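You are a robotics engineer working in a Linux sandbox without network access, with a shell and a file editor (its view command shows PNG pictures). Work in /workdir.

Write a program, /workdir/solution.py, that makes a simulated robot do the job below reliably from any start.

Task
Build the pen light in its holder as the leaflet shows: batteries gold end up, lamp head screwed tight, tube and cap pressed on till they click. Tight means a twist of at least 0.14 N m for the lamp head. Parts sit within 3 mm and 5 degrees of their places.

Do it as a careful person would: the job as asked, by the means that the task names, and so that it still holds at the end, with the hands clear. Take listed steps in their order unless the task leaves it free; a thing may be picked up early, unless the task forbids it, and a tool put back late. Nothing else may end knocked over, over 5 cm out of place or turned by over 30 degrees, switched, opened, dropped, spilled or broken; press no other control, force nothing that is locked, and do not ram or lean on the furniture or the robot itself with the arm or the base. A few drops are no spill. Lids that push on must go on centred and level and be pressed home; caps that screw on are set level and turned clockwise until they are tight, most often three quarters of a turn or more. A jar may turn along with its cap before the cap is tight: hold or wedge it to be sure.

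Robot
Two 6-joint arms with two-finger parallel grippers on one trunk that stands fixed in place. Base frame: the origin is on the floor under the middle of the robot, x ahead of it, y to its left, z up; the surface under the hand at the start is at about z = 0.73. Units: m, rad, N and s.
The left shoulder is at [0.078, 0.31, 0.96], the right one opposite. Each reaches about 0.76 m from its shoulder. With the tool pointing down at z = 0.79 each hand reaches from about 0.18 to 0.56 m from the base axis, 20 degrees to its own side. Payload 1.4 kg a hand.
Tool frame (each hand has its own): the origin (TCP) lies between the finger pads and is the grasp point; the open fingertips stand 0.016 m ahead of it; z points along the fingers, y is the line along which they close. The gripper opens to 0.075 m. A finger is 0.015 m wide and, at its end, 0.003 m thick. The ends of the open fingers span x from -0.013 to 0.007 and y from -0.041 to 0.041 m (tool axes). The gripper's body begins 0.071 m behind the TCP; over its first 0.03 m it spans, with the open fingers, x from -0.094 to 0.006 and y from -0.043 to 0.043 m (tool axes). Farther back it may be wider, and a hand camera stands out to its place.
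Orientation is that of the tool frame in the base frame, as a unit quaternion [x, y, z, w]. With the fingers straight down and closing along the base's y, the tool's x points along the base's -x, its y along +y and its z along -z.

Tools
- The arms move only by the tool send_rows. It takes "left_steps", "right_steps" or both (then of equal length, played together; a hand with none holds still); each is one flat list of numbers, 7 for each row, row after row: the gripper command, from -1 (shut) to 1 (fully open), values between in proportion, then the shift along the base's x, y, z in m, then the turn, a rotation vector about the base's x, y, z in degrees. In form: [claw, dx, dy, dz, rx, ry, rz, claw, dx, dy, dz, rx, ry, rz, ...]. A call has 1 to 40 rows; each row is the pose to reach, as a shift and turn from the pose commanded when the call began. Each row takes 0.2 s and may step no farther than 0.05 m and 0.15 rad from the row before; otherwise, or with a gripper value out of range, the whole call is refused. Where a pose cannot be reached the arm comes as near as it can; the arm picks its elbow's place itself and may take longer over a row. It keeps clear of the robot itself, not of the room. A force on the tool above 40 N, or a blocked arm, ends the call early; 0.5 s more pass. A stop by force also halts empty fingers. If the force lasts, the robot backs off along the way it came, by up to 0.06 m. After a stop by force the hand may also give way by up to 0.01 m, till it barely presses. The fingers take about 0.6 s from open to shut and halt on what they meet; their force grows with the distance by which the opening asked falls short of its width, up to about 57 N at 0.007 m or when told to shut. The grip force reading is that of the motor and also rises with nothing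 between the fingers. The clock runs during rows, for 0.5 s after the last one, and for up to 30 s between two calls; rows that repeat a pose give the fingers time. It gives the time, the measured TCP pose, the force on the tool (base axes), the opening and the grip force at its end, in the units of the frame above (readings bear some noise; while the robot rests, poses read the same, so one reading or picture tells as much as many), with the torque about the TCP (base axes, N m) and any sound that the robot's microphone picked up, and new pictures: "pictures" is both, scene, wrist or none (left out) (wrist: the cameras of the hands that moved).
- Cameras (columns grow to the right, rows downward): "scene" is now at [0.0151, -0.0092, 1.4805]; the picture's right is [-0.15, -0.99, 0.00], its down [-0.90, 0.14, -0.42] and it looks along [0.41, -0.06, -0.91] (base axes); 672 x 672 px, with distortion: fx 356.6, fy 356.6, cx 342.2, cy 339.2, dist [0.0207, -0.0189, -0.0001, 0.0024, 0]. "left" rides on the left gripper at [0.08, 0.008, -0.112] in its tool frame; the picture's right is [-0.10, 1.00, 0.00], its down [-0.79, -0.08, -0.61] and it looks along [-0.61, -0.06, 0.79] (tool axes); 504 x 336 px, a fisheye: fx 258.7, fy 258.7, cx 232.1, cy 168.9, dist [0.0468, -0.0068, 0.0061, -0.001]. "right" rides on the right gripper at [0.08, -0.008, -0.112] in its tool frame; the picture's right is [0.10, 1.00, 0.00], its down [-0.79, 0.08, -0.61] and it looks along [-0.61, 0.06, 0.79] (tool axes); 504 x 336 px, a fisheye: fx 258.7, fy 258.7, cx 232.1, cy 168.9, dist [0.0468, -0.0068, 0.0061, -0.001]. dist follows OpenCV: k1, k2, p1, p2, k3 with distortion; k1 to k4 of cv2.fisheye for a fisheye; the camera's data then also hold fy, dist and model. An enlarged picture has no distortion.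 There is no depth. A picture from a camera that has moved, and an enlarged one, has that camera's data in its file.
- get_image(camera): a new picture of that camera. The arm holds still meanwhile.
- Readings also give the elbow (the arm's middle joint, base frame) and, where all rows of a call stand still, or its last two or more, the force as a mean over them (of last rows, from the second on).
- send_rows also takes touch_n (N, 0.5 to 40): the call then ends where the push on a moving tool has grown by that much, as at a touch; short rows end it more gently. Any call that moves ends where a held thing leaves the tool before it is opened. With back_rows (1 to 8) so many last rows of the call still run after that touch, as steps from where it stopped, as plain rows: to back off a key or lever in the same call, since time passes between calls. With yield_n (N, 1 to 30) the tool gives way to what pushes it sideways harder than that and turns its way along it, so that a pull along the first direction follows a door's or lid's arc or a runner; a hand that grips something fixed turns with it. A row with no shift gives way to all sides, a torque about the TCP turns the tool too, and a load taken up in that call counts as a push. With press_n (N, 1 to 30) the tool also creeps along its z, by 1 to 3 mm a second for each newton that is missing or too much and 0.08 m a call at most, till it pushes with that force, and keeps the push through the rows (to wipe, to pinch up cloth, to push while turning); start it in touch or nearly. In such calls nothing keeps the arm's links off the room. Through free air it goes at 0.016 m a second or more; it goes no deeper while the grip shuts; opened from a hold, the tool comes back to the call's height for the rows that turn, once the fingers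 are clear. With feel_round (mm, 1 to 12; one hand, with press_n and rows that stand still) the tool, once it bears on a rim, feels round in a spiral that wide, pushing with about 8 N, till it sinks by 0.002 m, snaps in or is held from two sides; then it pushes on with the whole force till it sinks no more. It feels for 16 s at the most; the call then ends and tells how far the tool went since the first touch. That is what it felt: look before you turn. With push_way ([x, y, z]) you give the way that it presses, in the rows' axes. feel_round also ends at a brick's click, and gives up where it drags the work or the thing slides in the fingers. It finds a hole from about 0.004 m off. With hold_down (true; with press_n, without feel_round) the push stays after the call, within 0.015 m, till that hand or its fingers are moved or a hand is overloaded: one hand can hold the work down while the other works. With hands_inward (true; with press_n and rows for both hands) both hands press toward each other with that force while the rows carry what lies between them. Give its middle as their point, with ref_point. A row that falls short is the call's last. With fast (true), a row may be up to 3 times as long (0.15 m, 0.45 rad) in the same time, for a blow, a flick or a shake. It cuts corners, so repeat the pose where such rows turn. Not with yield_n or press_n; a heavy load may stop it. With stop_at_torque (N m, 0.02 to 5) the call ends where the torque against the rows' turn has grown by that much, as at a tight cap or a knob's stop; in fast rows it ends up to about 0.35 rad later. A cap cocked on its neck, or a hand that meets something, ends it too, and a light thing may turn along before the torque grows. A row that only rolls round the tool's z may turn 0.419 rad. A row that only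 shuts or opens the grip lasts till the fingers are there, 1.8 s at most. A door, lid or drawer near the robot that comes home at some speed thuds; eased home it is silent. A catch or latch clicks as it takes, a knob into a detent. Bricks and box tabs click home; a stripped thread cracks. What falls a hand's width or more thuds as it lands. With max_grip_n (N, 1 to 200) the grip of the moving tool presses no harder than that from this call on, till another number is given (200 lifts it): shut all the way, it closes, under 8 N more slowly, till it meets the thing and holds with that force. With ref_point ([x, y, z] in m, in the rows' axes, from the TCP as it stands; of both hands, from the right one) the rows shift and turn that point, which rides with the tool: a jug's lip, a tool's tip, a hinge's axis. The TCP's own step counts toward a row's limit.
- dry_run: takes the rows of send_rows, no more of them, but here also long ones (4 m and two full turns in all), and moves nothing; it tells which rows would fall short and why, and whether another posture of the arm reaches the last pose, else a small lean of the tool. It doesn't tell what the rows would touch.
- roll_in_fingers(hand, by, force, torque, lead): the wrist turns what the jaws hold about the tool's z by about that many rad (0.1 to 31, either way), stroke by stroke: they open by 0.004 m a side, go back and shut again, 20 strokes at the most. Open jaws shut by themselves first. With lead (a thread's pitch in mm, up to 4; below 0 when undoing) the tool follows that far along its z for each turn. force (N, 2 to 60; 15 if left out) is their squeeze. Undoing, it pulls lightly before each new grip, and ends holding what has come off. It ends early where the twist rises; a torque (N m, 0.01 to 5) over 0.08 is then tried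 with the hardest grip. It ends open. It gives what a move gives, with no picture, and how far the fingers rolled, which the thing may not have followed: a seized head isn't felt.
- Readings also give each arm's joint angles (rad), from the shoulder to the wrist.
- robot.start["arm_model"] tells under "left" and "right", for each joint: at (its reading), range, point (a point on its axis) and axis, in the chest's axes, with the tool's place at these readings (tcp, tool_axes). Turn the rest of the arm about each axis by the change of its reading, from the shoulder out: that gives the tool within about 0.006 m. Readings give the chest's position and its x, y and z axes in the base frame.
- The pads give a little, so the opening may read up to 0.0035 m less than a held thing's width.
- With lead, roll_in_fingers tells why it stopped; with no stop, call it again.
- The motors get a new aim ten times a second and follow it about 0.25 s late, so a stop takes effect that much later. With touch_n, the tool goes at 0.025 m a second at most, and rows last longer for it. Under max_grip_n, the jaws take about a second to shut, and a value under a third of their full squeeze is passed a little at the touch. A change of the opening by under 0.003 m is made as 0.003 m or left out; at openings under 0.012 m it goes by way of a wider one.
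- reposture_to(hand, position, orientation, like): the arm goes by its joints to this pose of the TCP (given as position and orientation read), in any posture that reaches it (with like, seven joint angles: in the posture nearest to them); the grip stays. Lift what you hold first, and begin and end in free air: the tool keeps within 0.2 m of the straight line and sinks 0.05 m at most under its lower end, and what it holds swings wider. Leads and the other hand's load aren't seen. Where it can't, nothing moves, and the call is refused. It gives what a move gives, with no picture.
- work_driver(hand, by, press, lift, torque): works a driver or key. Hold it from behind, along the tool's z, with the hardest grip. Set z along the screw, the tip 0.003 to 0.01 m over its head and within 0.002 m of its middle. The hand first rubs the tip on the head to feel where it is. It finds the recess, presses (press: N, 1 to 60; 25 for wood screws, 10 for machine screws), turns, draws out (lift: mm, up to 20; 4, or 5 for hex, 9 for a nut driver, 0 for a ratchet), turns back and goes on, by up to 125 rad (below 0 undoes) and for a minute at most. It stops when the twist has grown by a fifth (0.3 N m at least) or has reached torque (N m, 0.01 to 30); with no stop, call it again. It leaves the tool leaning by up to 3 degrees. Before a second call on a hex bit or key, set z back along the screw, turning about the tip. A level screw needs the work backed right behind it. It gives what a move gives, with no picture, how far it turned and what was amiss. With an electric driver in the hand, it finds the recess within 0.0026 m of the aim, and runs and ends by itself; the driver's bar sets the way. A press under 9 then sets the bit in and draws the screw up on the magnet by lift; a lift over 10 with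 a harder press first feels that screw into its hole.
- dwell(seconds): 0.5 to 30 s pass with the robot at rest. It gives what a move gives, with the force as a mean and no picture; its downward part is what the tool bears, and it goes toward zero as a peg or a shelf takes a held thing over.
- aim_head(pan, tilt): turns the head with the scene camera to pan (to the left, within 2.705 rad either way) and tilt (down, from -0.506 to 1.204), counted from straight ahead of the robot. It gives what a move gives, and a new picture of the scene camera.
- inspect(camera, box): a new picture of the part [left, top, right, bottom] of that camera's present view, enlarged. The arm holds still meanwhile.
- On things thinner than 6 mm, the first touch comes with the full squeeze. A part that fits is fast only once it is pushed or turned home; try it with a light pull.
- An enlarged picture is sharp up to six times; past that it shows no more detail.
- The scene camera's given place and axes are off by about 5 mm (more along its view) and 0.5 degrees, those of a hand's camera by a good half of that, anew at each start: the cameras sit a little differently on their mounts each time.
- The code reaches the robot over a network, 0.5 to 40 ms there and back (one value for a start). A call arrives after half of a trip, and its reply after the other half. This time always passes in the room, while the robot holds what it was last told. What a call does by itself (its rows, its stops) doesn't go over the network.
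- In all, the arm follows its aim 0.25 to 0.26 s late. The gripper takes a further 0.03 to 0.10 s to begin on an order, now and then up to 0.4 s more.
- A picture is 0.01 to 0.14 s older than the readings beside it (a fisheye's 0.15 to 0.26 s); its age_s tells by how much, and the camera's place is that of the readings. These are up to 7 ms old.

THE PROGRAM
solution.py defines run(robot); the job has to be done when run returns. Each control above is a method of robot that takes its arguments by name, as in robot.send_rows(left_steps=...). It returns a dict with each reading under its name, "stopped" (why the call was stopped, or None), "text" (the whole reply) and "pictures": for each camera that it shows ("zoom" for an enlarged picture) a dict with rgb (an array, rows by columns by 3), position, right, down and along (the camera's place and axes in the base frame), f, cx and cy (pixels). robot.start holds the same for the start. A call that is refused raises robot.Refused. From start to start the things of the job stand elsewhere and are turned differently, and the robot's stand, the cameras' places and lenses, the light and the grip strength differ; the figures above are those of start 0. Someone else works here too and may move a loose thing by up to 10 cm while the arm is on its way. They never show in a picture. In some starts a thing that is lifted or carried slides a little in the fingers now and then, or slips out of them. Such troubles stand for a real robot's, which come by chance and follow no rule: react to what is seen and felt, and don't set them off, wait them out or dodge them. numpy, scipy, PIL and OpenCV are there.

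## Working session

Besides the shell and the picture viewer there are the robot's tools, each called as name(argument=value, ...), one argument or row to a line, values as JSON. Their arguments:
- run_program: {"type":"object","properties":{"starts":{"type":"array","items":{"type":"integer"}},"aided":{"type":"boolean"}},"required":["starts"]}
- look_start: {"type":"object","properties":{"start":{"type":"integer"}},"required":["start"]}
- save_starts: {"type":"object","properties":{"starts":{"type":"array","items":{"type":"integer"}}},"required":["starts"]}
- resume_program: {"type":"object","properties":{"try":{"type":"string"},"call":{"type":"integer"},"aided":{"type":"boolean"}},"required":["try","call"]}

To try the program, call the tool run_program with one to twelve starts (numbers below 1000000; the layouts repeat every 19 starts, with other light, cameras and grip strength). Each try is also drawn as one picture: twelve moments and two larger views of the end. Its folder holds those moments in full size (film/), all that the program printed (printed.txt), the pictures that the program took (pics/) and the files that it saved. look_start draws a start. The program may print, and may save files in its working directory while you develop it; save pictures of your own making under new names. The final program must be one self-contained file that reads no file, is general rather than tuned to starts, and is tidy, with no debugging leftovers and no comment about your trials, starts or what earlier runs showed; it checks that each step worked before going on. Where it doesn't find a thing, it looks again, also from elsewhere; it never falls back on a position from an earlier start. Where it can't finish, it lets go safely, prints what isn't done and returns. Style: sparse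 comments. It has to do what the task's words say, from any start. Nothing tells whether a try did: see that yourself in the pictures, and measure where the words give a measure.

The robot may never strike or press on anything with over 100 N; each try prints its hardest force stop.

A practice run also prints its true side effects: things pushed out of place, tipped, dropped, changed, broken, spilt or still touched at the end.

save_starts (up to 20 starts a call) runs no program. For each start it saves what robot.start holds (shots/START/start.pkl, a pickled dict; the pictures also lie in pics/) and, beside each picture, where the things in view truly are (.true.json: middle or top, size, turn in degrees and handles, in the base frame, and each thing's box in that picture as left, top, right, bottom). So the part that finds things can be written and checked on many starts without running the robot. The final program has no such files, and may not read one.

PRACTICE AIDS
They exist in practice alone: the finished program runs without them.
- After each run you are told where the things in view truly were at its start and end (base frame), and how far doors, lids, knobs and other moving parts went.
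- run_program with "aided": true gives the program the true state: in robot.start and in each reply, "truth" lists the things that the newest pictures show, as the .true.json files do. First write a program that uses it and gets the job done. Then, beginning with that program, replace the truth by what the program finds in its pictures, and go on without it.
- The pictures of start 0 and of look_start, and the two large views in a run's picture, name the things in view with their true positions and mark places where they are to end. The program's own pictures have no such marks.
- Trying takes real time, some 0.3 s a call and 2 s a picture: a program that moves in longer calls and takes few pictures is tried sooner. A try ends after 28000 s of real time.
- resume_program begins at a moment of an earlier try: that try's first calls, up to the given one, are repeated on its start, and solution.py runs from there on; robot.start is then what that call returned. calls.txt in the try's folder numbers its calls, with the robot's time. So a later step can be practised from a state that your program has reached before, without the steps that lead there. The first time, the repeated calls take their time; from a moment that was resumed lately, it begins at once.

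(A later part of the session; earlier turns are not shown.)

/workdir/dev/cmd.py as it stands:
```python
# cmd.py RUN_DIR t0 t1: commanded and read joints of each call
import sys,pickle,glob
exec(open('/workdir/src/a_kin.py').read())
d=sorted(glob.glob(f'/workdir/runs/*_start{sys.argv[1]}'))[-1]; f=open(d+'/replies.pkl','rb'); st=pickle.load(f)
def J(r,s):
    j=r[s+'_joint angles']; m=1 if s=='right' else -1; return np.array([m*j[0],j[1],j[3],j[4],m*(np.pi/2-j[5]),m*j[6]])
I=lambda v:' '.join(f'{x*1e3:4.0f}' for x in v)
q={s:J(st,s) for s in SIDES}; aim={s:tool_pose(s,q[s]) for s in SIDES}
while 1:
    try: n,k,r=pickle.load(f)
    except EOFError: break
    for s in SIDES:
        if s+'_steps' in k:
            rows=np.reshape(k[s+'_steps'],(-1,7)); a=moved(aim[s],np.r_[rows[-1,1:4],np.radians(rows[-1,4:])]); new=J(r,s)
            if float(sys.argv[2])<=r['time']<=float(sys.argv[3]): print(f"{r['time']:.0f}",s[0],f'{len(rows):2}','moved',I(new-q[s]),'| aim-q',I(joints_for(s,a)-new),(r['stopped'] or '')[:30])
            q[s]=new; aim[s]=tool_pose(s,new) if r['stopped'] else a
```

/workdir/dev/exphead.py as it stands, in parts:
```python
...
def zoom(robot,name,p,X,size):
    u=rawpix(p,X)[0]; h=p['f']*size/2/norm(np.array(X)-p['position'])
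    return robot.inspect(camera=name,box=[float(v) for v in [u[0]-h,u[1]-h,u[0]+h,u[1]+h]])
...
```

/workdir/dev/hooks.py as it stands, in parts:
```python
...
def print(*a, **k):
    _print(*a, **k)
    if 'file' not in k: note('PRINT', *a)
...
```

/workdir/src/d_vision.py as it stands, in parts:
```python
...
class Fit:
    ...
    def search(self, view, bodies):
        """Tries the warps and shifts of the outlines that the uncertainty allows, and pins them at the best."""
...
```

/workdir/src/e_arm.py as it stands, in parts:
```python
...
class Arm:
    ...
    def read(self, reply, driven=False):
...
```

run_program(
  starts=[0,2,4,5,6,7],
)

```text
start 0: the program ran to its end; ended at 1760 s after 781 calls; force stops 0; side effects: pen grip tipped; picture: runs/029_start0/film.png
truly, at the start (base frame, m): slim battery middle [0.447, 0.026, 0.757], turned -97.0 degrees; slim battery middle [0.443, -0.014, 0.757], turned -97.0 degrees; slim battery middle [0.438, -0.054, 0.757], turned -97.0 degrees; pink liner middle [0.33, -0.195, 0.78], turned -147.0 degrees; lamp head middle [0.513, 0.167, 0.748], turned -172.0 degrees; clear tube middle [0.607, 0.007, 0.747], turned 142.0 degrees; end cap middle [0.674, -0.224, 0.739], turned -150.0 degrees; battery block middle [0.443, -0.014, 0.739], turned -97.0 degrees; pen light grip middle [0.535, -0.15, 0.777], turned -90.0 degrees; blue liner middle [0.49, -0.38, 0.79], turned -90.0 degrees; small parcel middle [0.555, 0.32, 0.76], turned -6.0 degrees; peg block middle [0.535, -0.38, 0.744], turned -90.0 degrees
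truly, at the end (base frame, m): slim battery middle [0.534, -0.034, 0.743], turned 119.0 degrees; slim battery middle [0.54, -0.045, 0.743], turned 119.0 degrees; slim battery middle [0.537, -0.04, 0.756], turned 119.0 degrees; pink liner middle [0.358, 0.2, 0.78], turned -158.0 degrees; lamp head middle [0.558, -0.028, 0.749], turned -61.0 degrees; clear tube middle [0.611, 0.001, 0.749], turned 119.0 degrees; end cap middle [0.674, -0.224, 0.739], turned -150.0 degrees; blue liner middle [0.49, -0.38, 0.79], turned -90.0 degrees; peg block middle [0.535, -0.38, 0.744], turned -90.0 degrees; small parcel middle [0.555, 0.32, 0.76], turned -6.0 degrees; small parcel middle [0.575, -0.63, 0.76], turned 7.0 degrees; pen light grip middle [0.514, -0.052, 0.749], turned 119.0 degrees
Looking again: the clear tube is not seen under the pink liner.
Looking again: the clear tube is not seen under the pink liner.
Looking again: the clear tube is not seen under the pink liner.
Looking again: the clear tube is not seen under the pink liner.
Looking again: the clear tube is not seen under the pink liner.
Looking again: the fingers don't get round the pink liner.
Looking again: the clear tube is not seen under the pink liner.
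Stopped: the pink liner could not be fitted. Not fitted: pink liner, end cap.

start 2: the program ran to its end; ended at 1201 s after 521 calls; force stops 0; side effects: none; picture: runs/029_start2/film.png
truly, at the start (base frame, m): slim battery middle [0.459, 0.2, 0.757], turned -81.0 degrees; slim battery middle [0.466, 0.16, 0.757], turned -81.0 degrees; slim battery middle [0.472, 0.121, 0.757], turned -81.0 degrees; pink liner middle [0.642, -0.197, 0.78], turned 102.0 degrees; lamp head middle [0.639, 0.11, 0.748], turned 146.0 degrees; clear tube middle [0.551, 0.131, 0.747], turned 11.0 degrees; end cap middle [0.363, 0.077, 0.739], turned 20.0 degrees; battery block middle [0.466, 0.16, 0.739], turned -81.0 degrees; blue liner middle [0.49, -0.23, 0.79], turned -90.0 degrees; pen light grip middle [0.535, 0.0, 0.777], turned -90.0 degrees; small parcel middle [0.575, -0.48, 0.76], turned 7.0 degrees; peg block middle [0.535, -0.23, 0.744], turned -90.0 degrees; small parcel middle [0.555, 0.47, 0.76], turned -6.0 degrees
truly, at the end (base frame, m): slim battery middle [0.543, -0.002, 0.803], turned -116.0 degrees; slim battery middle [0.53, 0.007, 0.803], turned -101.0 degrees; slim battery middle [0.53, -0.006, 0.803], turned -110.0 degrees; pink liner middle [0.534, 0.0, 0.89], turned 155.0 degrees; lamp head middle [0.535, 0.0, 0.827], turned 136.0 degrees; clear tube middle [0.535, 0.0, 0.889], turned -178.0 degrees; end cap middle [0.535, 0.0, 0.942], turned 1.0 degrees; blue liner middle [0.49, -0.23, 0.79], turned -90.0 degrees; small parcel middle [0.555, 0.47, 0.76], turned -6.0 degrees; small parcel middle [0.575, -0.48, 0.76], turned 7.0 degrees; battery block middle [0.464, 0.157, 0.739], turned -82.0 degrees; peg block middle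 [0.535, -0.23, 0.744], turned -90.0 degrees
Looking again: the right arm: stopped in row 5 (right hand): the arm was blocked; the commanded pose is now the measured one.
Looking again: the fingers don't get round the end cap.
Looking again: the fingers don't get round the end cap.
Looking again: the fingers don't get round the end cap.
Looking again: the fingers don't get round the end cap.
Looking again: the fingers don't get round the end cap.
Looking again: the fingers don't get round the end cap.
Stopped: the end cap could not be fitted. Not fitted: end cap.

start 4: the program ran to its end; ended at 1614 s after 699 calls; force stops 0; side effects: pen grip tipped; pen liner pink on the floor; picture: runs/029_start4/film.png
truly, at the start (base frame, m): slim battery middle [0.523, 0.167, 0.757], turned -111.0 degrees; slim battery middle [0.508, 0.129, 0.757], turned -111.0 degrees; slim battery middle [0.494, 0.092, 0.757], turned -111.0 degrees; pink liner middle [0.463, -0.112, 0.78], turned 161.0 degrees; lamp head middle [0.35, 0.032, 0.748], turned -29.0 degrees; clear tube middle [0.654, -0.235, 0.747], turned -174.0 degrees; end cap middle [0.365, -0.198, 0.739], turned -150.0 degrees; blue liner middle [0.49, -0.28, 0.79], turned -90.0 degrees; small parcel middle [0.575, -0.53, 0.76], turned 7.0 degrees; small parcel middle [0.555, 0.42, 0.76], turned -6.0 degrees; peg block middle [0.535, -0.28, 0.744], turned -90.0 degrees
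truly, at the end (base frame, m): slim battery middle [0.459, -0.359, 0.741], turned -129.0 degrees; slim battery middle [0.457, -0.36, 0.755], turned -129.0 degrees; slim battery middle [0.465, -0.35, 0.747], turned -129.0 degrees; pink liner middle [0.075, -0.338, 0.014], turned -106.0 degrees; lamp head middle [0.479, -0.372, 0.749], turned 50.0 degrees; clear tube middle [0.526, -0.412, 0.75], turned -130.0 degrees; end cap middle [0.36, -0.173, 0.739], turned -166.0 degrees; pen light grip middle [0.441, -0.34, 0.748], turned -39.0 degrees; blue liner middle [0.491, -0.28, 0.79], turned -89.0 degrees; small parcel middle [0.555, 0.42, 0.76], turned -6.0 degrees; peg block middle [0.536, -0.28, 0.744], turned -90.0 degrees; small parcel middle [0.575, -0.53, 0.76], turned 7.0 degrees; battery block middle [0.504, 0.125, 0.739], turned -112.0 degrees
Looking again: the pink liner doesn't go in.
Looking again: the pink liner slipped out of the fingers.
Looking again: the pink liner has shifted in the fingers.
Looking again: no pink liner is to be seen.
Looking again: no pink liner is to be seen.
Looking again: no pink liner is to be seen.
Looking again: no pink liner is to be seen.
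Stopped: the pink liner could not be fitted. Not fitted: pink liner, end cap.

start 5: the program ran to its end; ended at 1697 s after 739 calls; force stops 0; side effects: pen grip tipped; picture: runs/029_start5/film.png
truly, at the start (base frame, m): slim battery middle [0.558, 0.211, 0.757], turned -98.0 degrees; slim battery middle [0.552, 0.171, 0.757], turned -98.0 degrees; slim battery middle [0.547, 0.132, 0.757], turned -98.0 degrees; pink liner middle [0.506, -0.054, 0.78], turned 3.0 degrees; lamp head middle [0.534, 0.05, 0.748], turned 77.0 degrees; clear tube middle [0.617, -0.145, 0.747], turned 94.0 degrees; end cap middle [0.469, -0.107, 0.739], turned 176.0 degrees; blue liner middle [0.54, -0.28, 0.79], turned -90.0 degrees; pen light grip middle [0.585, -0.05, 0.777], turned -90.0 degrees; peg block middle [0.585, -0.28, 0.744], turned -90.0 degrees; small parcel middle [0.605, 0.42, 0.76], turned -6.0 degrees; battery block middle [0.552, 0.171, 0.739], turned -98.0 degrees
truly, at the end (base frame, m): pink liner middle [0.319, -0.167, 0.744], turned -1.0 degrees; lamp head middle [0.313, -0.389, 0.749], turned 144.0 degrees; clear tube middle [0.349, -0.34, 0.749], turned 144.0 degrees; end cap middle [0.469, -0.107, 0.739], turned 176.0 degrees; pen light grip middle [0.283, -0.429, 0.748], turned -36.0 degrees; blue liner middle [0.54, -0.28, 0.79], turned -90.0 degrees; small parcel middle [0.605, 0.42, 0.76], turned -6.0 degrees; peg block middle [0.585, -0.28, 0.744], turned -90.0 degrees; battery block middle [0.548, 0.168, 0.739], turned -99.0 degrees; small parcel middle [0.625, -0.53, 0.76], turned 7.0 degrees
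Looking again: the clear tube is not where it was.
Looking again: the pink liner doesn't go in.
Looking again: the clear tube is not seen under the pink liner.
Looking again: the clear tube is not seen under the pink liner.
Looking again: the clear tube is not seen under the pink liner.
Looking again: the clear tube is not seen under the pink liner.
Looking again: the clear tube is not seen under the pink liner.
Looking again: the clear tube is not seen under the pink liner.
Stopped: the pink liner could not be fitted. Not fitted: pink liner, end cap.

start 6: the program ran to its end; ended at 1506 s after 699 calls; force stops 0; side effects: pen grip tipped; picture: runs/029_start6/film.png
truly, at the start (base frame, m): slim battery middle [0.445, 0.035, 0.757], turned -106.0 degrees; slim battery middle [0.433, -0.004, 0.757], turned -106.0 degrees; slim battery middle [0.422, -0.042, 0.757], turned -106.0 degrees; pink liner middle [0.637, -0.171, 0.78], turned -16.0 degrees; lamp head middle [0.532, 0.059, 0.748], turned 177.0 degrees; clear tube middle [0.33, -0.217, 0.747], turned -133.0 degrees; end cap middle [0.479, -0.166, 0.739], turned -155.0 degrees; blue liner middle [0.49, -0.33, 0.79], turned -90.0 degrees; battery block middle [0.433, -0.004, 0.739], turned -106.0 degrees; pen light grip middle [0.535, -0.1, 0.777], turned -90.0 degrees; peg block middle [0.535, -0.33, 0.744], turned -90.0 degrees; small parcel middle [0.555, 0.37, 0.76], turned -6.0 degrees
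truly, at the end (base frame, m): slim battery middle [0.399, -0.002, 0.752], turned -35.0 degrees; slim battery middle [0.386, 0.007, 0.75], turned -33.0 degrees; slim battery middle [0.393, 0.002, 0.74], turned -34.0 degrees; pink liner middle [0.488, 0.139, 0.745], turned 152.0 degrees; lamp head middle [0.406, 0.022, 0.749], turned 142.0 degrees; clear tube middle [0.441, 0.072, 0.748], turned -34.0 degrees; end cap middle [0.479, -0.166, 0.739], turned -155.0 degrees; blue liner middle [0.49, -0.33, 0.79], turned -90.0 degrees; small parcel middle [0.555, 0.37, 0.76], turned -6.0 degrees; peg block middle [0.535, -0.33, 0.744], turned -90.0 degrees; small parcel middle [0.575, -0.58, 0.76], turned 7.0 degrees; pen light grip middle [0.377, -0.019, 0.749], turned -35.0 degrees
Looking again: the lamp head is not where it was.
Looking again: the clear tube slipped out of the fingers.
Looking again: the pink liner doesn't go in.
Looking again: no pink liner is to be seen.
Looking again: no pink liner is to be seen.
Looking again: no pink liner is to be seen.
Looking again: no pink liner is to be seen.
Looking again: no pink liner is to be seen.
Looking again: no pink liner is to be seen.
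Stopped: the pink liner could not be fitted. Not fitted: pink liner, end cap.

start 7: the program ran to its end; ended at 1552 s after 738 calls; force stops 0; side effects: pen grip tipped; picture: runs/029_start7/film.png
truly, at the start (base frame, m): slim battery middle [0.47, 0.151, 0.757], turned -71.0 degrees; slim battery middle [0.483, 0.113, 0.757], turned -71.0 degrees; slim battery middle [0.495, 0.075, 0.757], turned -71.0 degrees; pink liner middle [0.656, -0.353, 0.78], turned -45.0 degrees; lamp head middle [0.518, -0.232, 0.748], turned 158.0 degrees; clear tube middle [0.41, -0.223, 0.747], turned -66.0 degrees; end cap middle [0.583, 0.03, 0.739], turned -114.0 degrees; blue liner middle [0.49, -0.33, 0.79], turned -90.0 degrees; small parcel middle [0.555, 0.37, 0.76], turned -6.0 degrees; peg block middle [0.535, -0.33, 0.744], turned -90.0 degrees; small parcel middle [0.575, -0.58, 0.76], turned 7.0 degrees
truly, at the end (base frame, m): slim battery middle [0.417, -0.081, 0.746], turned 143.0 degrees; slim battery middle [0.426, -0.088, 0.741], turned 143.0 degrees; slim battery middle [0.426, -0.088, 0.755], turned 143.0 degrees; pink liner middle [0.471, -0.203, 0.78], turned -29.0 degrees; lamp head middle [0.409, -0.105, 0.749], turned -37.0 degrees; clear tube middle [0.372, -0.153, 0.749], turned -37.0 degrees; end cap middle [0.583, 0.03, 0.739], turned -114.0 degrees; blue liner middle [0.49, -0.33, 0.79], turned -90.0 degrees; small parcel middle [0.555, 0.37, 0.76], turned -6.0 degrees; peg block middle [0.535, -0.33, 0.744], turned -90.0 degrees; battery block middle [0.481, 0.111, 0.739], turned -73.0 degrees; small parcel middle [0.575, -0.58, 0.76], turned 7.0 degrees; pen light grip middle [0.44, -0.065, 0.749], turned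 143.0 degrees
Looking again: the lamp head is not where it was.
Looking again: the clear tube is not seen under the pink liner.
Looking again: the clear tube is not seen under the pink liner.
Looking again: the clear tube is not seen under the pink liner.
Looking again: the clear tube is not seen under the pink liner.
Looking again: the clear tube is not seen under the pink liner.
Looking again: the clear tube is not seen under the pink liner.
Looking again: the clear tube is not seen under the pink liner.
Stopped: the pink liner could not be fitted. Not fitted: pink liner, end cap.
```

```bash
cd /workdir && dev/s
```

```text
029_start0 
  10s bat R 0.0 20: m2 w9.5 m9 d7.9 d26.8 g1/.12/.0 
  96s bat R 0.0 12: m1 w9.5 m11 d5.4 d18.7 g1/.9/.0 
  178s bat R 0.0 20: m1 w9.5 m11 d7.0 d24.7 g1/.88/1 
  250s head L 0.0 48: m3 w37.2 m12 d3.3 f0.08 tw15:0.34>0.19 0.32 0.44 ok[0.0 -0.1 -11.8] 
  688s tube R 2.0 -60: m3 w32.5 m8 d5.8 F15 ok[-0.3 0.3 23.8] 
  787s liner R 0.1 32: m1 w27.1 m23 d0.6 m26 d2.9 m25 d0.2 m26 d0.2 !v106rl !v107r !v108l !v110rl !v111r !v112l <the clear tube is not seen under the pink liner.> 
  1389s liner R 0.0 36: m25 w26.9 !v119rl !v120r !v121l !v123rl !v124r !v125l <the clear tube is not seen under the pink liner.> 
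  1453s liner R 0.0 36: m3 w27.1 !v132rl !v133r !v134l !v136rl !v137r !v138l <the clear tube is not seen under the pink liner.> 
  1521s liner R 0.0 36: m3 w26.9 !v145rl !v146r !v147l !v149rl !v150r !v151l <the clear tube is not seen under the pink liner.> 
  1590s liner R 0.0 36: m2 w26.9 !v158rl !v159r !v160l !v162rl !v163r !v164l <the clear tube is not seen under the pink liner.> 
  1649s liner R 0.0 36: <the fingers don't get round the pink liner.> 
  1691s liner R 0.0 36: m6 w27.1 !v174rl !v175r !v176l !v178rl !v179r !v180l <the clear tube is not seen under the pink liner.> <Stopped: the pink liner could not be fitted. Not fitted: pink liner, end cap.> 1760s
029_start2 
  10s bat L 0.0 32: m3 w9.4 m11 d6.2 d27.0 g1/0/.0 
  101s bat L 0.0 32: m2 w9.4 m5 d10.5 g1/1/.0 
  163s bat R 0.0 32: m3 w9.2 m6 d5.6 d25.5 g1/1/.92 
  231s head L 0.0 32: m2 w36.7 m8 d4.2 f0.09 tw15:0.19>0.21 0.25 0.24 0.29 0.29 0.47 ok[0.1 -0.2 -12.0] 
  687s tube L 0.3 88: m2 w33.3 m6 d3.9 F18 ok[-0.1 0.0 23.8] 
  768s liner R 1.1 48: m2 w27.6 m5 d9.4 d75.7 ok[-1.3 -0.1 8.3] 
  839s cap R 0.2 48: m3 w38.7 m7 d6.5 {stops so far: 1 | stopped in row 5 (right hand): the arm was blocked; } {stops so far: 1} <the right arm: stopped in row 5 (right hand): the arm was blocked; the commanded pose is n> {stops so far: 1} {stops so far: 1} {stops so far: 1} {stops so far: 1} F21 ok[-0.3 -0.1 100.5] {stops so far: 1} {stops so far: 1} {stops so far: 1} {stops so far: 1} {stops so far: 1} {stops so far: 1} {stops so far: 1} {stops so far: 1} {stops so far: 1} {stops so far: 1} {stops so far: 1} {stops so far: 1} <the fingers don't get round the end cap.> {stops so far: 1} {stops so far: 1} ok[-0.4 -0.1 100.6] {stops so far: 1} {stops so far: 1} {stops so far: 1} {stops so far: 1} {stops so far: 1} {stops so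 far: 1} {stops so far: 1} {stops so far: 1} {stops so far: 1} {stops so far: 1} {stops so far: 1} {stops so far: 1} <the fingers don't get round the end cap.> {stops so far: 1} {stops so far: 1} ok[-0.3 -0.1 100.5] {stops so far: 1} {stops so far: 1} {stops so far: 1} {stops so far: 1} {stops so far: 1} {stops so far: 1} {stops so far: 1} {stops so far: 1} {stops so far: 1} {stops so far: 1} {stops so far: 1} {stops so far: 1} <the fingers don't get round the end cap.> {stops so far: 1} {stops so far: 1} ok[-0.4 -0.1 100.6] {stops so far: 1} {stops so far: 1} {stops so far: 1} {stops so far: 1} {stops so far: 1} {stops so far: 1} {stops so far: 1} {stops so far: 1} {stops so far: 1} {stops so far: 1} {stops so far: 1} {stops so far: 1} <the fingers don't get round the end cap.> {stops so far: 1} {stops so far: 1} ok[-0.3 -0.1 100.6] {stops so far: 1} {stops so far: 1} {stops so far: 1} {stops so far: 1} {stops so far: 1} {stops so far: 1} {stops so far: 1} {stops so far: 1} {stops so far: 1} {stops so far: 1} {stops so far: 1} {stops so far: 1} <the fingers don't get round the end cap.> {stops so far: 1} {stops so far: 1} ok[-0.3 -0.1 100.6] {stops so far: 1} {stops so far: 1} {stops so far: 1} {stops so far: 1} {stops so far: 1} {stops so far: 1} {stops so far: 1} {stops so far: 1} {stops so far: 1} {stops so far: 1} {stops so far: 1} {stops so far: 1} <the fingers don't get round the end cap.> {stops so far: 1} {stops so far: 1} ok[-0.3 -0.1 100.6] <Stopped: the end cap could not be fitted. Not fitted: end cap.> 1200s
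029_start4 
  10s bat L 0.0 36: m3 w9.4 m11 d7.6 d25.1 g1/0/.0 
  101s bat L 0.0 32: m2 w9.4 m11 d5.4 d22.7 g1/1/.0 
  178s bat R 0.0 56: m2 w9.1 m9 d5.3 d18.9 g1/1/1 
  254s head R 0.0 24: m4 w36.7 m11 d3.7 f0.07 tw15:0.21>0.24 0.32 0.37 ok[0.2 -0.2 -11.9] 
  706s tube R 4.6 88 R 1.8 92: m2 w33.0 m4 d6.3 F18 ok[0.1 0.2 23.7] 
  813s liner R 0.8 44: m1 w27.0 m12 d0.6 m25 d0.2 m26 d0.2 m28 d5.0 !v96rl !v97r !v98l !v99r !v101rl d12.7 m25 d0.4 <the pink liner doesn't go in.> 
  1411s liner R 3.1 80: m7 w27.0 <the pink liner slipped out of the fingers.> !v116l !v117r !v118s NOT[0.0 0.0 8.0] 
  1452s liner R 3.1 80: m2 w26.9 {heard: thud} !v123rl !v124r !v125l !v126r !v127r <the pink liner has shifted in the fingers.> {heard: thud, thud} !v128l !v129r !v130s NOT[0.0 0.0 8.0] <no pink liner is to be seen.> <no pink liner is to be seen.> <no pink liner is to be seen.> <no pink liner is to be seen.> <Stopped: the pink liner could not be fitted. Not fitted: pink liner, end cap.> 1614s
029_start5 
  11s bat L 0.0 44: m3 w9.5 m8 d11.4 g.98/0/.04 
  91s bat L 0.0 40: m1 w9.5 m7 d10.5 g1/1/.04 
  155s bat R 0.0 56: m2 w9.5 m5 d5.1 d19.1 g1/1/.96 
  222s head R 0.0 28: m3 w37.0 m4 d6.0 f0.10 tw15:0.23>0.25 0.42 ok[0.1 -0.1 -11.9] 
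  650s tube R 1.4 -48: !v48r <the clear tube is not where it was.> 
  669s tube R 1.7 -56: m1 w32.8 m12 d1.4 m13 d5.0 F12 ok[0.3 0.1 21.2] 
  837s liner R 1.2 48: m2 w27.2 m9 d0.5 m12 d0.5 m28 d0.2 m24 d0.3 m24 d2.1 <the pink liner doesn't go in.> 
  1339s liner R 1.8 56: m6 w27.0 !v108rl !v109r !v110l !v112rl !v113r !v114l <the clear tube is not seen under the pink liner.> 
  1400s liner R 1.8 56: m4 w27.0 !v121rl !v122r !v123l !v125rl !v126r !v127l <the clear tube is not seen under the pink liner.> 
  1468s liner R 1.8 56: m4 w27.5 !v134rl !v135r !v136l !v138rl !v139r !v140l <the clear tube is not seen under the pink liner.> 
  1527s liner R 1.8 56: m3 w27.0 !v147rl !v148r !v149l !v151rl !v152r !v153l <the clear tube is not seen under the pink liner.> 
  1588s liner R 1.8 56: m2 w27.0 !v160rl !v161r !v162l !v164rl !v165r !v166l <the clear tube is not seen under the pink liner.> 
  1643s liner R 1.8 56: m2 w27.0 !v173rl !v174r !v175l !v177rl !v178r !v179l <the clear tube is not seen under the pink liner.> <Stopped: the pink liner could not be fitted. Not fitted: pink liner, end cap.> 1697s
029_start6 
  11s bat R 0.0 20: m2 w9.6 m5 d6.2 d26.3 g1/.1/.0 
  82s bat R 0.0 16: m1 w9.6 m12 d4.7 d25.4 g.98/1/.0 
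  163s bat R 0.0 16: m2 w9.3 m9 d11.0 g.98/1/.96 
  235s head L 0.0 40: !v40l <the lamp head is not where it was.> 
  252s head R 0.0 16: m1 w37.2 m7 d5.9 f0.06 tw15:0.25>0.16 0.28 0.31 0.32 0.45 ok[0.1 0.0 -12.1] 
  680s tube R 0.0 76: m1 w33.3 <the clear tube slipped out of the fingers.> !v57l !v58r !v59s NOT[0.0 0.0 24.0] 
  711s tube R 0.0 80: m1 w33.0 m6 d3.5 F12 ok[0.2 -0.1 22.1] 
  785s liner R 0.6 40: m2 w27.3 m8 d0.1 m27 d0.1 m25 d0.0 m23 d1.0 m21 d0.0 <the pink liner doesn't go in.> !v110r !v111r !v112s <no pink liner is to be seen.> !v113s <no pink liner is to be seen.> !v114s <no pink liner is to be seen.> !v115s <no pink liner is to be seen.> !v116s <no pink liner is to be seen.> !v117s <no pink liner is to be seen.> <Stopped: the pink liner could not be fitted. Not fitted: pink liner, end cap.> 1506s
029_start7 
  10s bat L 0.0 48: m2 w9.2 m5 d6.0 d21.4 g1/.17/.0 
  76s bat L 0.0 40: m1 w9.2 m6 d10.3 g1/1/.0 
  129s bat R 0.0 28: m1 w9.5 m7 d7.5 d26.8 g.98/1/.9 
  194s head R 0.0 20: !v38r <the lamp head is not where it was.> 
  210s head R 0.0 32: m2 w37.4 m7 d4.4 f0.05 tw15:0.25>0.16 0.24 0.25 0.28 0.32 0.45 ok[0.1 -0.1 -12.0] 
  625s tube R 0.0 80: m2 w33.2 m4 d5.2 F18 ok[-0.0 0.1 23.8] 
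  699s liner R 0.6 40: m1 w27.7 m14 d0.4 m28 d0.5 m25 d0.1 m23 d0.0 !v97rl !v98r !v99l !v101rl !v102r !v103l <the clear tube is not seen under the pink liner.> 
  1243s liner R 0.6 40: m13 w26.9 !v110rl !v111r !v112l !v114rl !v115r !v116l <the clear tube is not seen under the pink liner.> 
  1300s liner R 0.6 40: m3 w27.1 !v123rl !v124r !v125l !v127rl !v128r !v129l <the clear tube is not seen under the pink liner.> 
  1348s liner R 0.6 40: m3 w26.9 !v136rl !v137r !v138l !v140rl !v141r !v142l <the clear tube is not seen under the pink liner.> 
  1399s liner R 0.6 40: m3 w27.3 !v149rl !v150r !v151l !v153rl !v154r !v155l <the clear tube is not seen under the pink liner.> 
  1451s liner R 0.6 40: m2 w27.1 !v162rl !v163r !v164l !v166rl !v167r !v168l <the clear tube is not seen under the pink liner.> 
  1497s liner R 0.6 40: m3 w27.3 !v175rl !v176r !v177l !v179rl !v180r !v181l <the clear tube is not seen under the pink liner.> <Stopped: the pink liner could not be fitted. Not fitted: pink liner, end cap.> 1552s
```

```bash
cd /workdir && cat > dev/t <<'E'
#!/bin/bash
# t START t0 t1 : compact log
d=$(ls -d /workdir/runs/*_start$1 | tail -1)
awk -v a=$2 -v b=$3 '{t=$1+0} t>=a && t<=b' $d/log.txt | grep -v "stops so far: [0-9]*$" | cut -c1-110 | sed 's/  */ /g; s/above//; s/ lean//; s/mm//g; s/miss //' | paste -sd'|' | sed -E 's/\|([0-9]+s) v/\n\1 v/g; s/\|[0-9]+s/ |/g; s/  +/ /g'
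E
cat > dev/m2 <<'E'
#!/usr/bin/env python3
# m2 START:N ... : montage of (double) overlays
import sys,glob,os
from PIL import Image
H=int(os.environ.get('W',380)); ims=[]
for a in sys.argv[1:]:
    s,n=a.split(':'); m=Image.open(sorted(glob.glob(f'/workdir/runs/*_start{s}'))[-1]+f'/v{int(n):03}.jpg'); ims.append(m.resize((H*m.width//m.height,H),Image.LANCZOS))
x=y=0; P=[]
for m in ims:
    if x+m.width>max(1540,2*H): x=0; y+=H
    P.append((x,y)); x+=m.width
o=Image.new('RGB',(max(p[0]+m.width for p,m in zip(P,ims)),y+H))
for p,m in zip(P,ims): o.paste(m,p)
o.save('/workdir/tmp/a.png')
E
chmod +x dev/t dev/m2; dev/t 7 699 830; dev/t 6 785 870
```

```text
699s v58 l head 0.91/247 0.80/304 [0.7 0.4 -1.5] * 
699s v59 r head 0.88/247 0.73/306 [0.4 -2.8 -0.9] * 
699s v60 s head 0.87/279 0.84/306 [-0.1 0.0 0.1] | seated True [-0.0 0.1 23.8] [0.1 0.1] | PLAN pink liner right 0.6 40 [543, -94, 875] -
706s v61 r iner 0.86/176 [0.1 -0.2 -1.7] 
710s v62 r iner 0.78/196 [-1.3 -1.9 -0.9] * | [0.3 0.1] 7.7 0.20 | grasp error [0.5 0.1 0.4 -0.1 -0.1 0.5] | width 27.7
719s v63 r iner 0.86/167 [-0.3 -0.4 0.1] | in hand [-0.5 -0.2 -0.2 0.1 0.5 -0.1]
724s v64 rl iner 0.95/166 0.90/101 0.87/116 0.87/349 [1.1 -0.8 -0.1] | [0.0 -0.8] 17.4 1.00 | [-0.2 -0.6] 9.0 0.20 | [0.1 0.1] 8.7 0.20
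734s v65 rl iner 0.93/166 0.91/120 0.90/129 0.85/348 [0.1 -0.5 0.1] | [0.4 -0.3] 8.6 0.20 | [0.9 0.2] 8.3 0.20 | [0.9 0.2] 8.3 0.20 | [0.3 -0.1] 8.6 0.20
747s v66 rl iner 0.93/166 0.91/122 0.89/130 0.84/348 [0.4 0.3 0.2] | [0.7 0.2] 8.3 0.20 | [1.3 0.5] 8.1 0.20 | [0.7 0.2] 8.3 0.20 | [-1.3 -0.6] 9.3 0.40
764s v67 rl iner 0.93/166 0.93/116 0.90/130 0.86/348 [-0.5 -0.3 -0.1] | [-1.1 -0.5] 9.1 0.40 | [0.3 0.1] 7.1 0.30
769s v68 rl iner 0.93/166 0.93/122 0.89/130 0.86/347 [-0.1 -0.1 -0.4] | [0.3 0.1] 7.5 0.30
773s v69 rl iner 0.90/164 0.89/151 0.84/129 0.84/326 [1.9 1.6 -4.9] | depth 0.4 [-1.0 -0.1 0.0] [0.2 0.1]
776s v70 rl iner 0.96/163 0.92/155 0.81/129 0.85/362 [0.9 0.8 6.6] * | [0.8 0.3] 0.0 0.20 | [1.6 0.9] -4.3 0.30 | [1.7 0.7] -4.2 0.20 | [0.8 0.3] -0.7 0.20
800s v71 rl iner 0.97/163 0.88/159 0.82/129 0.86/314 [-0.3 -0.5 -1.7] | [0.7 0.4] -0.1 0.30 | [0.9 0.3] -2.1 0.20 | [0.3 1.4] 1.3 0.30 | [1.0 0.4] 2.9 0.40
821s v72 rl iner 0.98/163 0.88/158 0.81/129 0.86/340 [1.2 1.0 3.0] | [0.7 0.5] 0.0 0.30 | [1.1 0.4] -3.3 0.20
785s v68 l head 0.90/247 0.70/295 [-0.2 -0.0 -3.3] * 
785s v69 r head 0.81/243 0.72/299 [0.7 -6.6 2.2] * 
785s v70 s head 0.81/279 0.77/302 [0.7 -0.5 0.3] | seated True [0.2 -0.1 22.1] [-0.0 0.0] | PLAN pink liner right 0.6 40 [536, -107, 875] -
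793s v71 r iner 0.98/179 [1.7 -0.3 -0.0] 
797s v72 r iner 0.96/196 [0.3 -2.5 -0.1] | [0.0 -2.4] 12.3 0.30 | [-0.4 -0.5] 12.4 0.50 | grasp error [-0.1 -0.4 0.7 0.4 0.2 -0.0] | width 27.3
812s v73 r iner 0.93/165 [-0.7 0.2 0.6] | in hand [-1.7 0.2 -2.5 -0.1 0.5 0.1]
818s v74 rl iner 0.93/166 0.89/72 0.98/110 0.81/378 [-2.7 2.0 -1.4] * | [-2.6 1.4] 27.0 0.30 | [-0.6 0.4] 10.5 0.20 | [0.0 0.4] 10.2 0.20
828s v75 rl iner 0.95/166 0.80/123 0.98/127 0.82/378 [1.1 -0.8 1.1] * | [0.9 -0.2] 9.1 0.20 | [0.9 0.1] 9.1 0.20 | [0.9 0.1] 9.1 0.20 | [0.3 -0.2] 9.3 0.20
842s v76 rl iner 0.95/165 0.81/120 0.98/127 0.83/378 [-0.0 -0.2 0.1] * | [0.3 -0.2] 9.3 0.30
848s v77 rl iner 0.94/162 0.82/153 0.90/128 0.87/356 [1.3 1.5 -5.2] | depth 0.1 [-0.7 -0.0 0.0] [0.1 0.2]
851s v78 rl iner 0.94/161 0.85/157 0.90/128 0.87/388 [2.2 -1.1 8.4] * | [0.6 0.5] 0.1 0.30 | [1.5 1.1] 0.8 0.40 | [1.9 0.3] 0.8 0.30 | [1.5 0.6] 0.2 0.20
```

```bash
cd /workdir && python3 dev/cmd.py 7 704 812 | cut -c1-92; echo; python3 dev/cmd.py 6 808 862 | cut -c1-92
```

```text
706 r 19 moved  597 1105 -970 -804 -538 1272 | aim-q    8   34  -35  -11  -14   13 
708 r  6 moved    5    9   31  -40   -5    4 | aim-q    7   35    4  -15  -14   14 
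710 r  6 moved   -4   28   30  -63    2    0 | aim-q    1   25   18  -26   -2    8 
712 r  6 moved   -1    0    0   -2    0   -2 | aim-q    1   37   -4   -1    1    1 
714 r  6 moved    1   14    0    0    0    0 | aim-q   -0   36   -4   -1    1    1 
716 r  3 moved    0    0    0    0    1    0 | aim-q   -0   36   -4   -1    0    1 
719 r 10 moved   -1  -20  -53   94   -1    0 | aim-q    1  -33  -37   27    1    1 
724 r 20 moved  514 -497   25  369 -152  208 | aim-q    1    9   -2    1   -2    3 
726 r  5 moved   -1   40  -42   28   -2    1 | aim-q   -7   26  -31   21   -4   15 
730 r 18 moved    1    0    0    3    0    2 | aim-q   -2    5  -10    3    4   -1 
734 r 18 moved    2    0    0    2   -2    0 | aim-q   -3    5   -7   -1    4   -1 
738 r 18 moved   -2    0    0    2   -1    0 | aim-q   -1    5   -7   -3    3   -1 
743 r 18 moved    0    0    0    0    0    2 | aim-q   -1    5   -7   -5    3   -3 
747 r 18 moved    0   -2    2   -2    0    0 | aim-q   -1    7   -9   -4    3   -3 
752 r 18 moved    0    2   -2    2    0    0 | aim-q   -1    5   -7   -8    3   -3 
756 r 18 moved    0    0    0   -2    0    0 | aim-q   -1    5   -7   -8    3   -3 
760 r 18 moved    0   -2    2   -7    0    0 | aim-q   -1    7   -9   -3    3   -3 
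764 r 18 moved    0    2   -2    2    0   -2 | aim-q   -1    5   -7   -2    3   -1 
769 r 18 moved    0   -2    5    1    0    2 | aim-q   -1    7  -12   -1    3   -3 
771 r  6 moved    0   21   -2    2    0    0 | aim-q   -1   27   -5   -4    3   -3 
773 r  6 moved    2    6   -1   -2    0    0 | aim-q   -3   27   -4   -2    3   -3 
775 r  5 moved   -2   21  -75   61    0   -2 | aim-q   -1   26  -50   29    3   -1 
776 r  4 moved   -1  -41   75  -41    1    0 | aim-q   -4  -42   11  -37   21    2 
779 r  5 moved    0    0    3   -4    0    2 | aim-q   -3  -33  -14  -19   10    6 
783 r 18 moved    1    4    4    2   -1   -2 | aim-q   -2   -1  -14   -5    5    0 
784 r  5 moved   -1   -2   -4    2    1    2 | aim-q   -4  -35  -33   -8   19    7 
788 r 18 moved    1    2    4   -2   -1    0 | aim-q   -2    1  -18   -5    6   -1 
790 r  5 moved   -1   -2  -19   10    1    0 | aim-q   -4  -34  -23  -11   20   -8 
794 r 18 moved    1    2    8   -5   -1    0 | aim-q   -2    1  -13   -8    7   -2 
796 r  5 moved   -1   -2    2    0    1   -2 | aim-q   -4  -33  -17  -26   20   -7 
800 r 18 moved    0    2    2   -2    0    0 | aim-q   -1    1  -17   -8    7   -0 
802 r  5 moved    0   -4    5   -3   -1    2 | aim-q   -1  -31   -0  -25    3    6 
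806 r 18 moved    0    4    2   -2    1    0 | aim-q   -1   -1  -20   -6    6   -2 
808 r  5 moved    0   -2  -25   17   -1   -2 | aim-q   -0  -32  -17  -10    3   -7 
812 r 18 moved   -2    2   13   -8    1    0 | aim-q    1    1  -13  -13    6   -0 

809 r  3 moved    0    3    0    0    0    0 | aim-q   -3   26   -5   -1    2   -0 
812 r  9 moved    0  -26  -54  101    0    0 | aim-q   -3  -36  -27   18    2   -0 
818 r 24 moved  165 -448 -106  478   60  -51 | aim-q    7   21  -22   11   10   -9 
820 r  6 moved    9   31    0    2  -18   14 | aim-q    5   26  -25   15  -11   10 
824 r 18 moved   -2    0    3   -2    4   -1 | aim-q   -0    3  -10    3    3   -2 
828 r 18 moved   -1    0    0    2    1    0 | aim-q    0    3   -7    0    3   -1 
833 r 18 moved    0    0    0    0   -1    0 | aim-q    0    3   -7   -2    1   -1 
838 r 18 moved    0    0    0    0    0    0 | aim-q    0    3   -7   -4    1   -1 
842 r 18 moved    0    0    0   -2    0    0 | aim-q    0    3   -7   -3    0   -1 
844 r  6 moved    0   19    2    0   -2    0 | aim-q    0   29   -9   -3    3   -1 
846 r  6 moved    1    7    0   -2    0    0 | aim-q   -1   32   -9   -1    3   -1 
848 r  6 moved    0    0    2    0    0    0 | aim-q   -1   35  -11   -1    3   -1 
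850 r  5 moved   -1   18  -81   65    2    0 | aim-q    0   21  -34   19    1   -1 
851 r  4 moved   -6  -42   79  -46    5    0 | aim-q   -4  -40    6  -32   17   13 
854 r  5 moved   -5    0   -9    9    9   -2 | aim-q   -4  -32  -22    4   14   -3 
858 r 18 moved    2    2    2    0   -4    3 | aim-q    1   -1   -8  -10    1   -2 
859 r  5 moved    3   -2   -2    0   -2   -1 | aim-q    3  -31  -18  -27    4  -13 
```

```bash
cd /workdir && dev/t 7 1185 1222; python3 dev/cmd.py 7 1185 1235 | cut -c1-92; ls runs/029_start7/film; dev/m2 7:95 7:96 7:97 7:101
```

```text
1187s [-1.2 -1.5] 12.2 0.20 | [-0.1 0.3] 11.7 0.30
1191s v95 rl iner 0.93/164 0.85/134 0.86/126 0.87/363 [3.4 1.0 11.5] * | [1.0 0.1] 0.1 0.50 | [-0.2 0.4] 8.3 0.30
1196s v96 rl iner 0.93/164 0.76/133 0.83/131 0.86/360 [2.8 -1.4 8.2] * | [1.3 -0.5] 0.1 0.50 | [0.0 -1.0] 13.5 0.30 | [-1.5 -1.4] 14.6 0.30 | [-3.4 -2.1] 18.0 0.40
1214s v97 rl iner 0.95/166 0.25/100 0.91/130 0.14/326 [3.8 -3.7 12.4] * REJECTED
1214s v98 r iner 0.95/166 0.25/105 [10.2 -0.1 6.1] * REJECTED
1214s v99 l iner 0.87/135 0.15/326 [4.3 3.1 3.3] * REJECTED
1214s v100 r iner 0.95/166 [-2.6 -1.7 0.4] 
1214s v101 rl iner 0.93/166 0.11/106 0.91/129 0.14/328 [3.1 -2.0 12.3] * REJECTED
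1214s v102 r iner 0.95/166 0.05/116 [10.4 3.7 5.4] * REJECTED
1214s v103 l iner 0.86/135 0.14/325 [3.9 3.5 3.3] * REJECTED
1214s v104 r iner 0.94/166 [-0.2 -0.2 0.0] | PRINT Looking again: the clear tube is not seen under the pink liner.
1222s v105 r iner 0.94/166 [0.0 -0.0 0.1] 
1187 r 18 moved    0    1  -31   13   -3    7 | aim-q   -2   -2  -20  -12    1   -1 
1191 r 18 moved    0    0    0    6   -5    0 | aim-q   -1   -2  -22  -15    3   -0 
1196 r 18 moved   -2    0  -21   11    1    1 | aim-q   -2   -2  -24  -11    7   -1 
1201 r 18 moved    0    2  -35   19    0    0 | aim-q   -2   -4  -19  -12    2   -3 
1205 r 18 moved   -2    0    0   -5   -1    0 | aim-q    0   -4  -21   -6    1   -2 
1209 r 18 moved    0   -2   -7   -2    0    0 | aim-q    0   -2  -14   -2   -0   -2 
1214 r 18 moved    0    0   23   -7   -2   -1 | aim-q   -0   -2  -18    0    3   -4 
1218 r  8 moved    0  142 -409  250    0    0 | aim-q   -1   29  -34   22    2   -3 
1222 r 18 moved  602 -292 1484 -1142  -70   43 | aim-q    4  -28   13  -19  -12   12 
1225 r 11 moved  -17  126   61 -179   44  -12 | aim-q   -7   13   12  -14    9  -11 
1227 r  6 moved    0   19    0   -7   -2    2 | aim-q   -2   27  -18    4    4   -5 
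1229 r  6 moved    2    7   -9   -9    0    0 | aim-q   -4   30   -9   13    4   -5 
1231 r  6 moved    0    4   -2   -4    0    0 | aim-q   -4   38   -7   17    4   -5 
1232 r  4 moved   -2   -2    0   -1    0    0 | aim-q   -2    0  -16   -2    4   -5 
1234 r  3 moved    0    0    2    0    0    0 | aim-q   -2    0  -18   -2    4   -5 
00_0s.png
01_36s.png
02_97s.png
03_147s.png
04_246s.png
05_349s.png
06_539s.png
07_747s.png
08_927s.png
09_1086s.png
10_1348s.png
11_1552s.png
```

View /workdir/tmp/a.png

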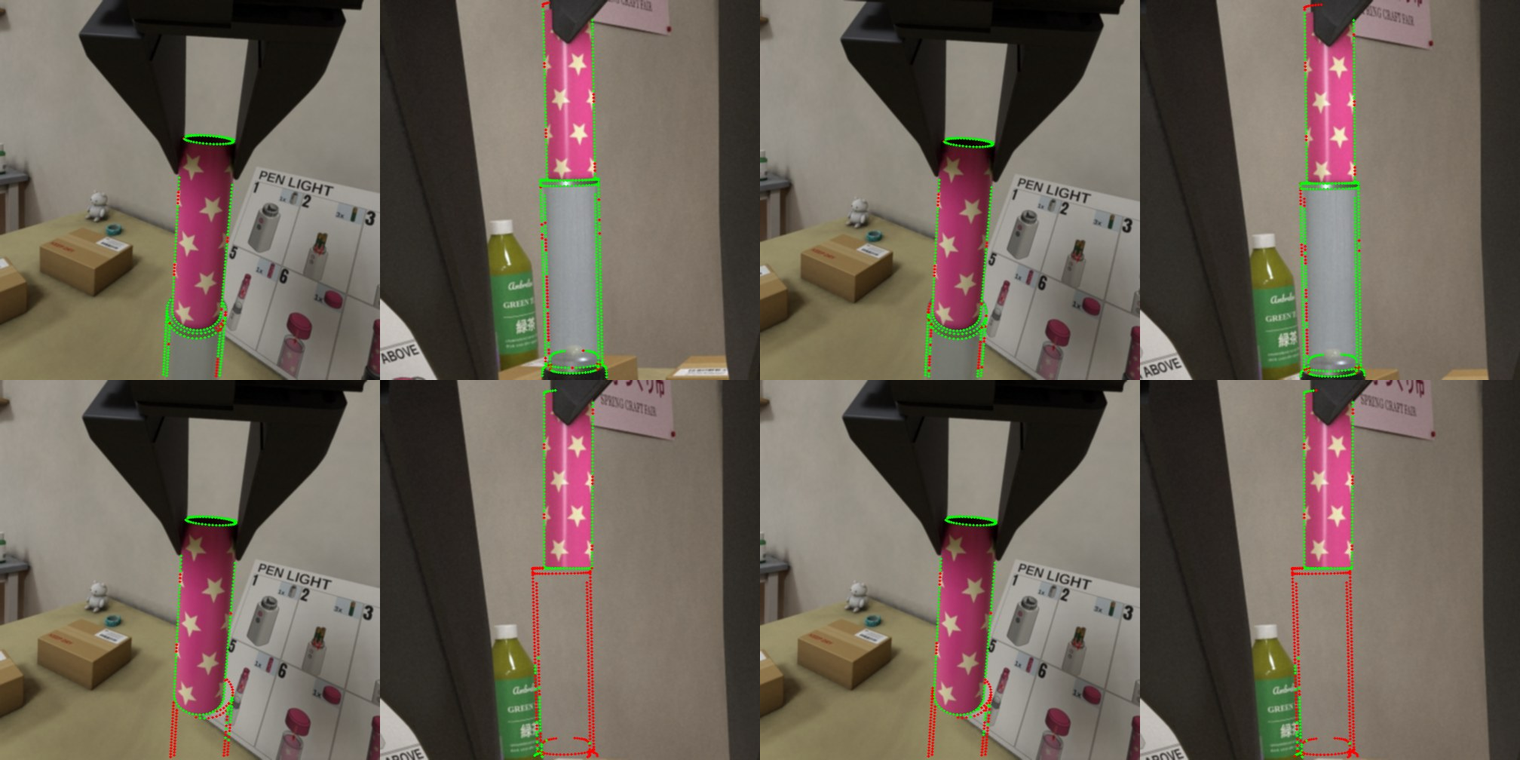

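```bash
cd /workdir && for d in runs/02[3589]_start*; do python3 - $d <<'E'
import sys,re
on=False; o=[]; last=''
for l in open(sys.argv[1]+'/log.txt'):
    if 'PLAN' in l: on='liner' in l
    if on and ' miss ' in l: last=re.search(r'\[.*?\] above \S+',l).group(0).replace('above ','^').replace('mm','')
    if on and ' depth ' in l: o.append(last+'>'+' '.join(l.split()[2:5]).replace('mm','')); last=''
if o: print(sys.argv[1][5:],' ; '.join(o[:3]))
E
done; python3 - <<'E'
from PIL import Image
import glob
d='/workdir/runs/029_start7/'
z=sorted(glob.glob(d+'pics/*zoom.png'),key=lambda f:int(f.split('/')[-1].split('_')[0]))
import json
T={}
for l in open(d+'calls.txt'):
    pass
print(l, len(z), z[70], open(z[70][:-3]+'json').read()[:300])
E
```

```text
025_start1 [-0.2 0.2] ^10.6>0.5 [-0.0 -0.5 ; [-0.1 -0.3] ^12.8>7.9 [-0.1 0.2 ; >79.8 [0.7 -0.7
025_start3 [-0.1 0.5] ^4.8>8.7 [0.1 -0.4 ; >77.2 [1.0 0.6
028_start14 [0.1 -0.3] ^11.1>9.0 [-1.0 0.3 ; >76.9 [0.7 -0.1
029_start0 [-0.5 -0.4] ^12.6>0.6 [-0.1 0.3 ; [0.0 0.8] ^6.0>2.9 [0.5 0.4 ; [0.1 0.3] ^8.8>0.2 [-0.7 -0.1
029_start2 [0.4 0.2] ^3.1>9.4 [-0.6 0.1 ; >75.7 [0.5 -0.2
029_start4 [0.3 -0.3] ^14.1>0.6 [-0.6 0.2 ; [0.2 0.6] ^17.7>0.2 [-0.6 0.3 ; [0.4 0.5] ^11.6>0.2 [-1.1 -0.3
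029_start5 [-0.3 -0.4] ^13.7>0.5 [-0.1 0.5 ; [-0.2 -0.2] ^8.8>0.5 [-0.2 0.4 ; [-1.2 -0.9] ^15.4>0.2 [-1.0 0.3
029_start6 [0.3 -0.2] ^9.3>0.1 [-0.7 -0.0 ; [0.4 0.0] ^2.5>0.1 [-0.6 -0.0 ; [0.6 -0.4] ^14.2>0.0 [-1.6 0.9
029_start7 [0.3 0.1] ^7.5>0.4 [-1.0 -0.1 ; [-0.0 0.3] ^-3.1>0.5 [-0.7 -0.3 ; [-0.1 0.6] ^1.5>0.1 [-1.4 -0.3
738 1552.1 s send_rows
 222 /workdir/runs/029_start7/pics/192_zoom.png {"position": [0.5127, -0.2025, 0.9299], "right": [-0.9797, 0.1845, -0.0782], "down": [0.0483, 0.5958, 0.8017], "along": [0.1945, 0.7817, -0.5926], "f": 646.5, "cx": 229.9, "cy": 306.7, "age_s": 0.185}
```

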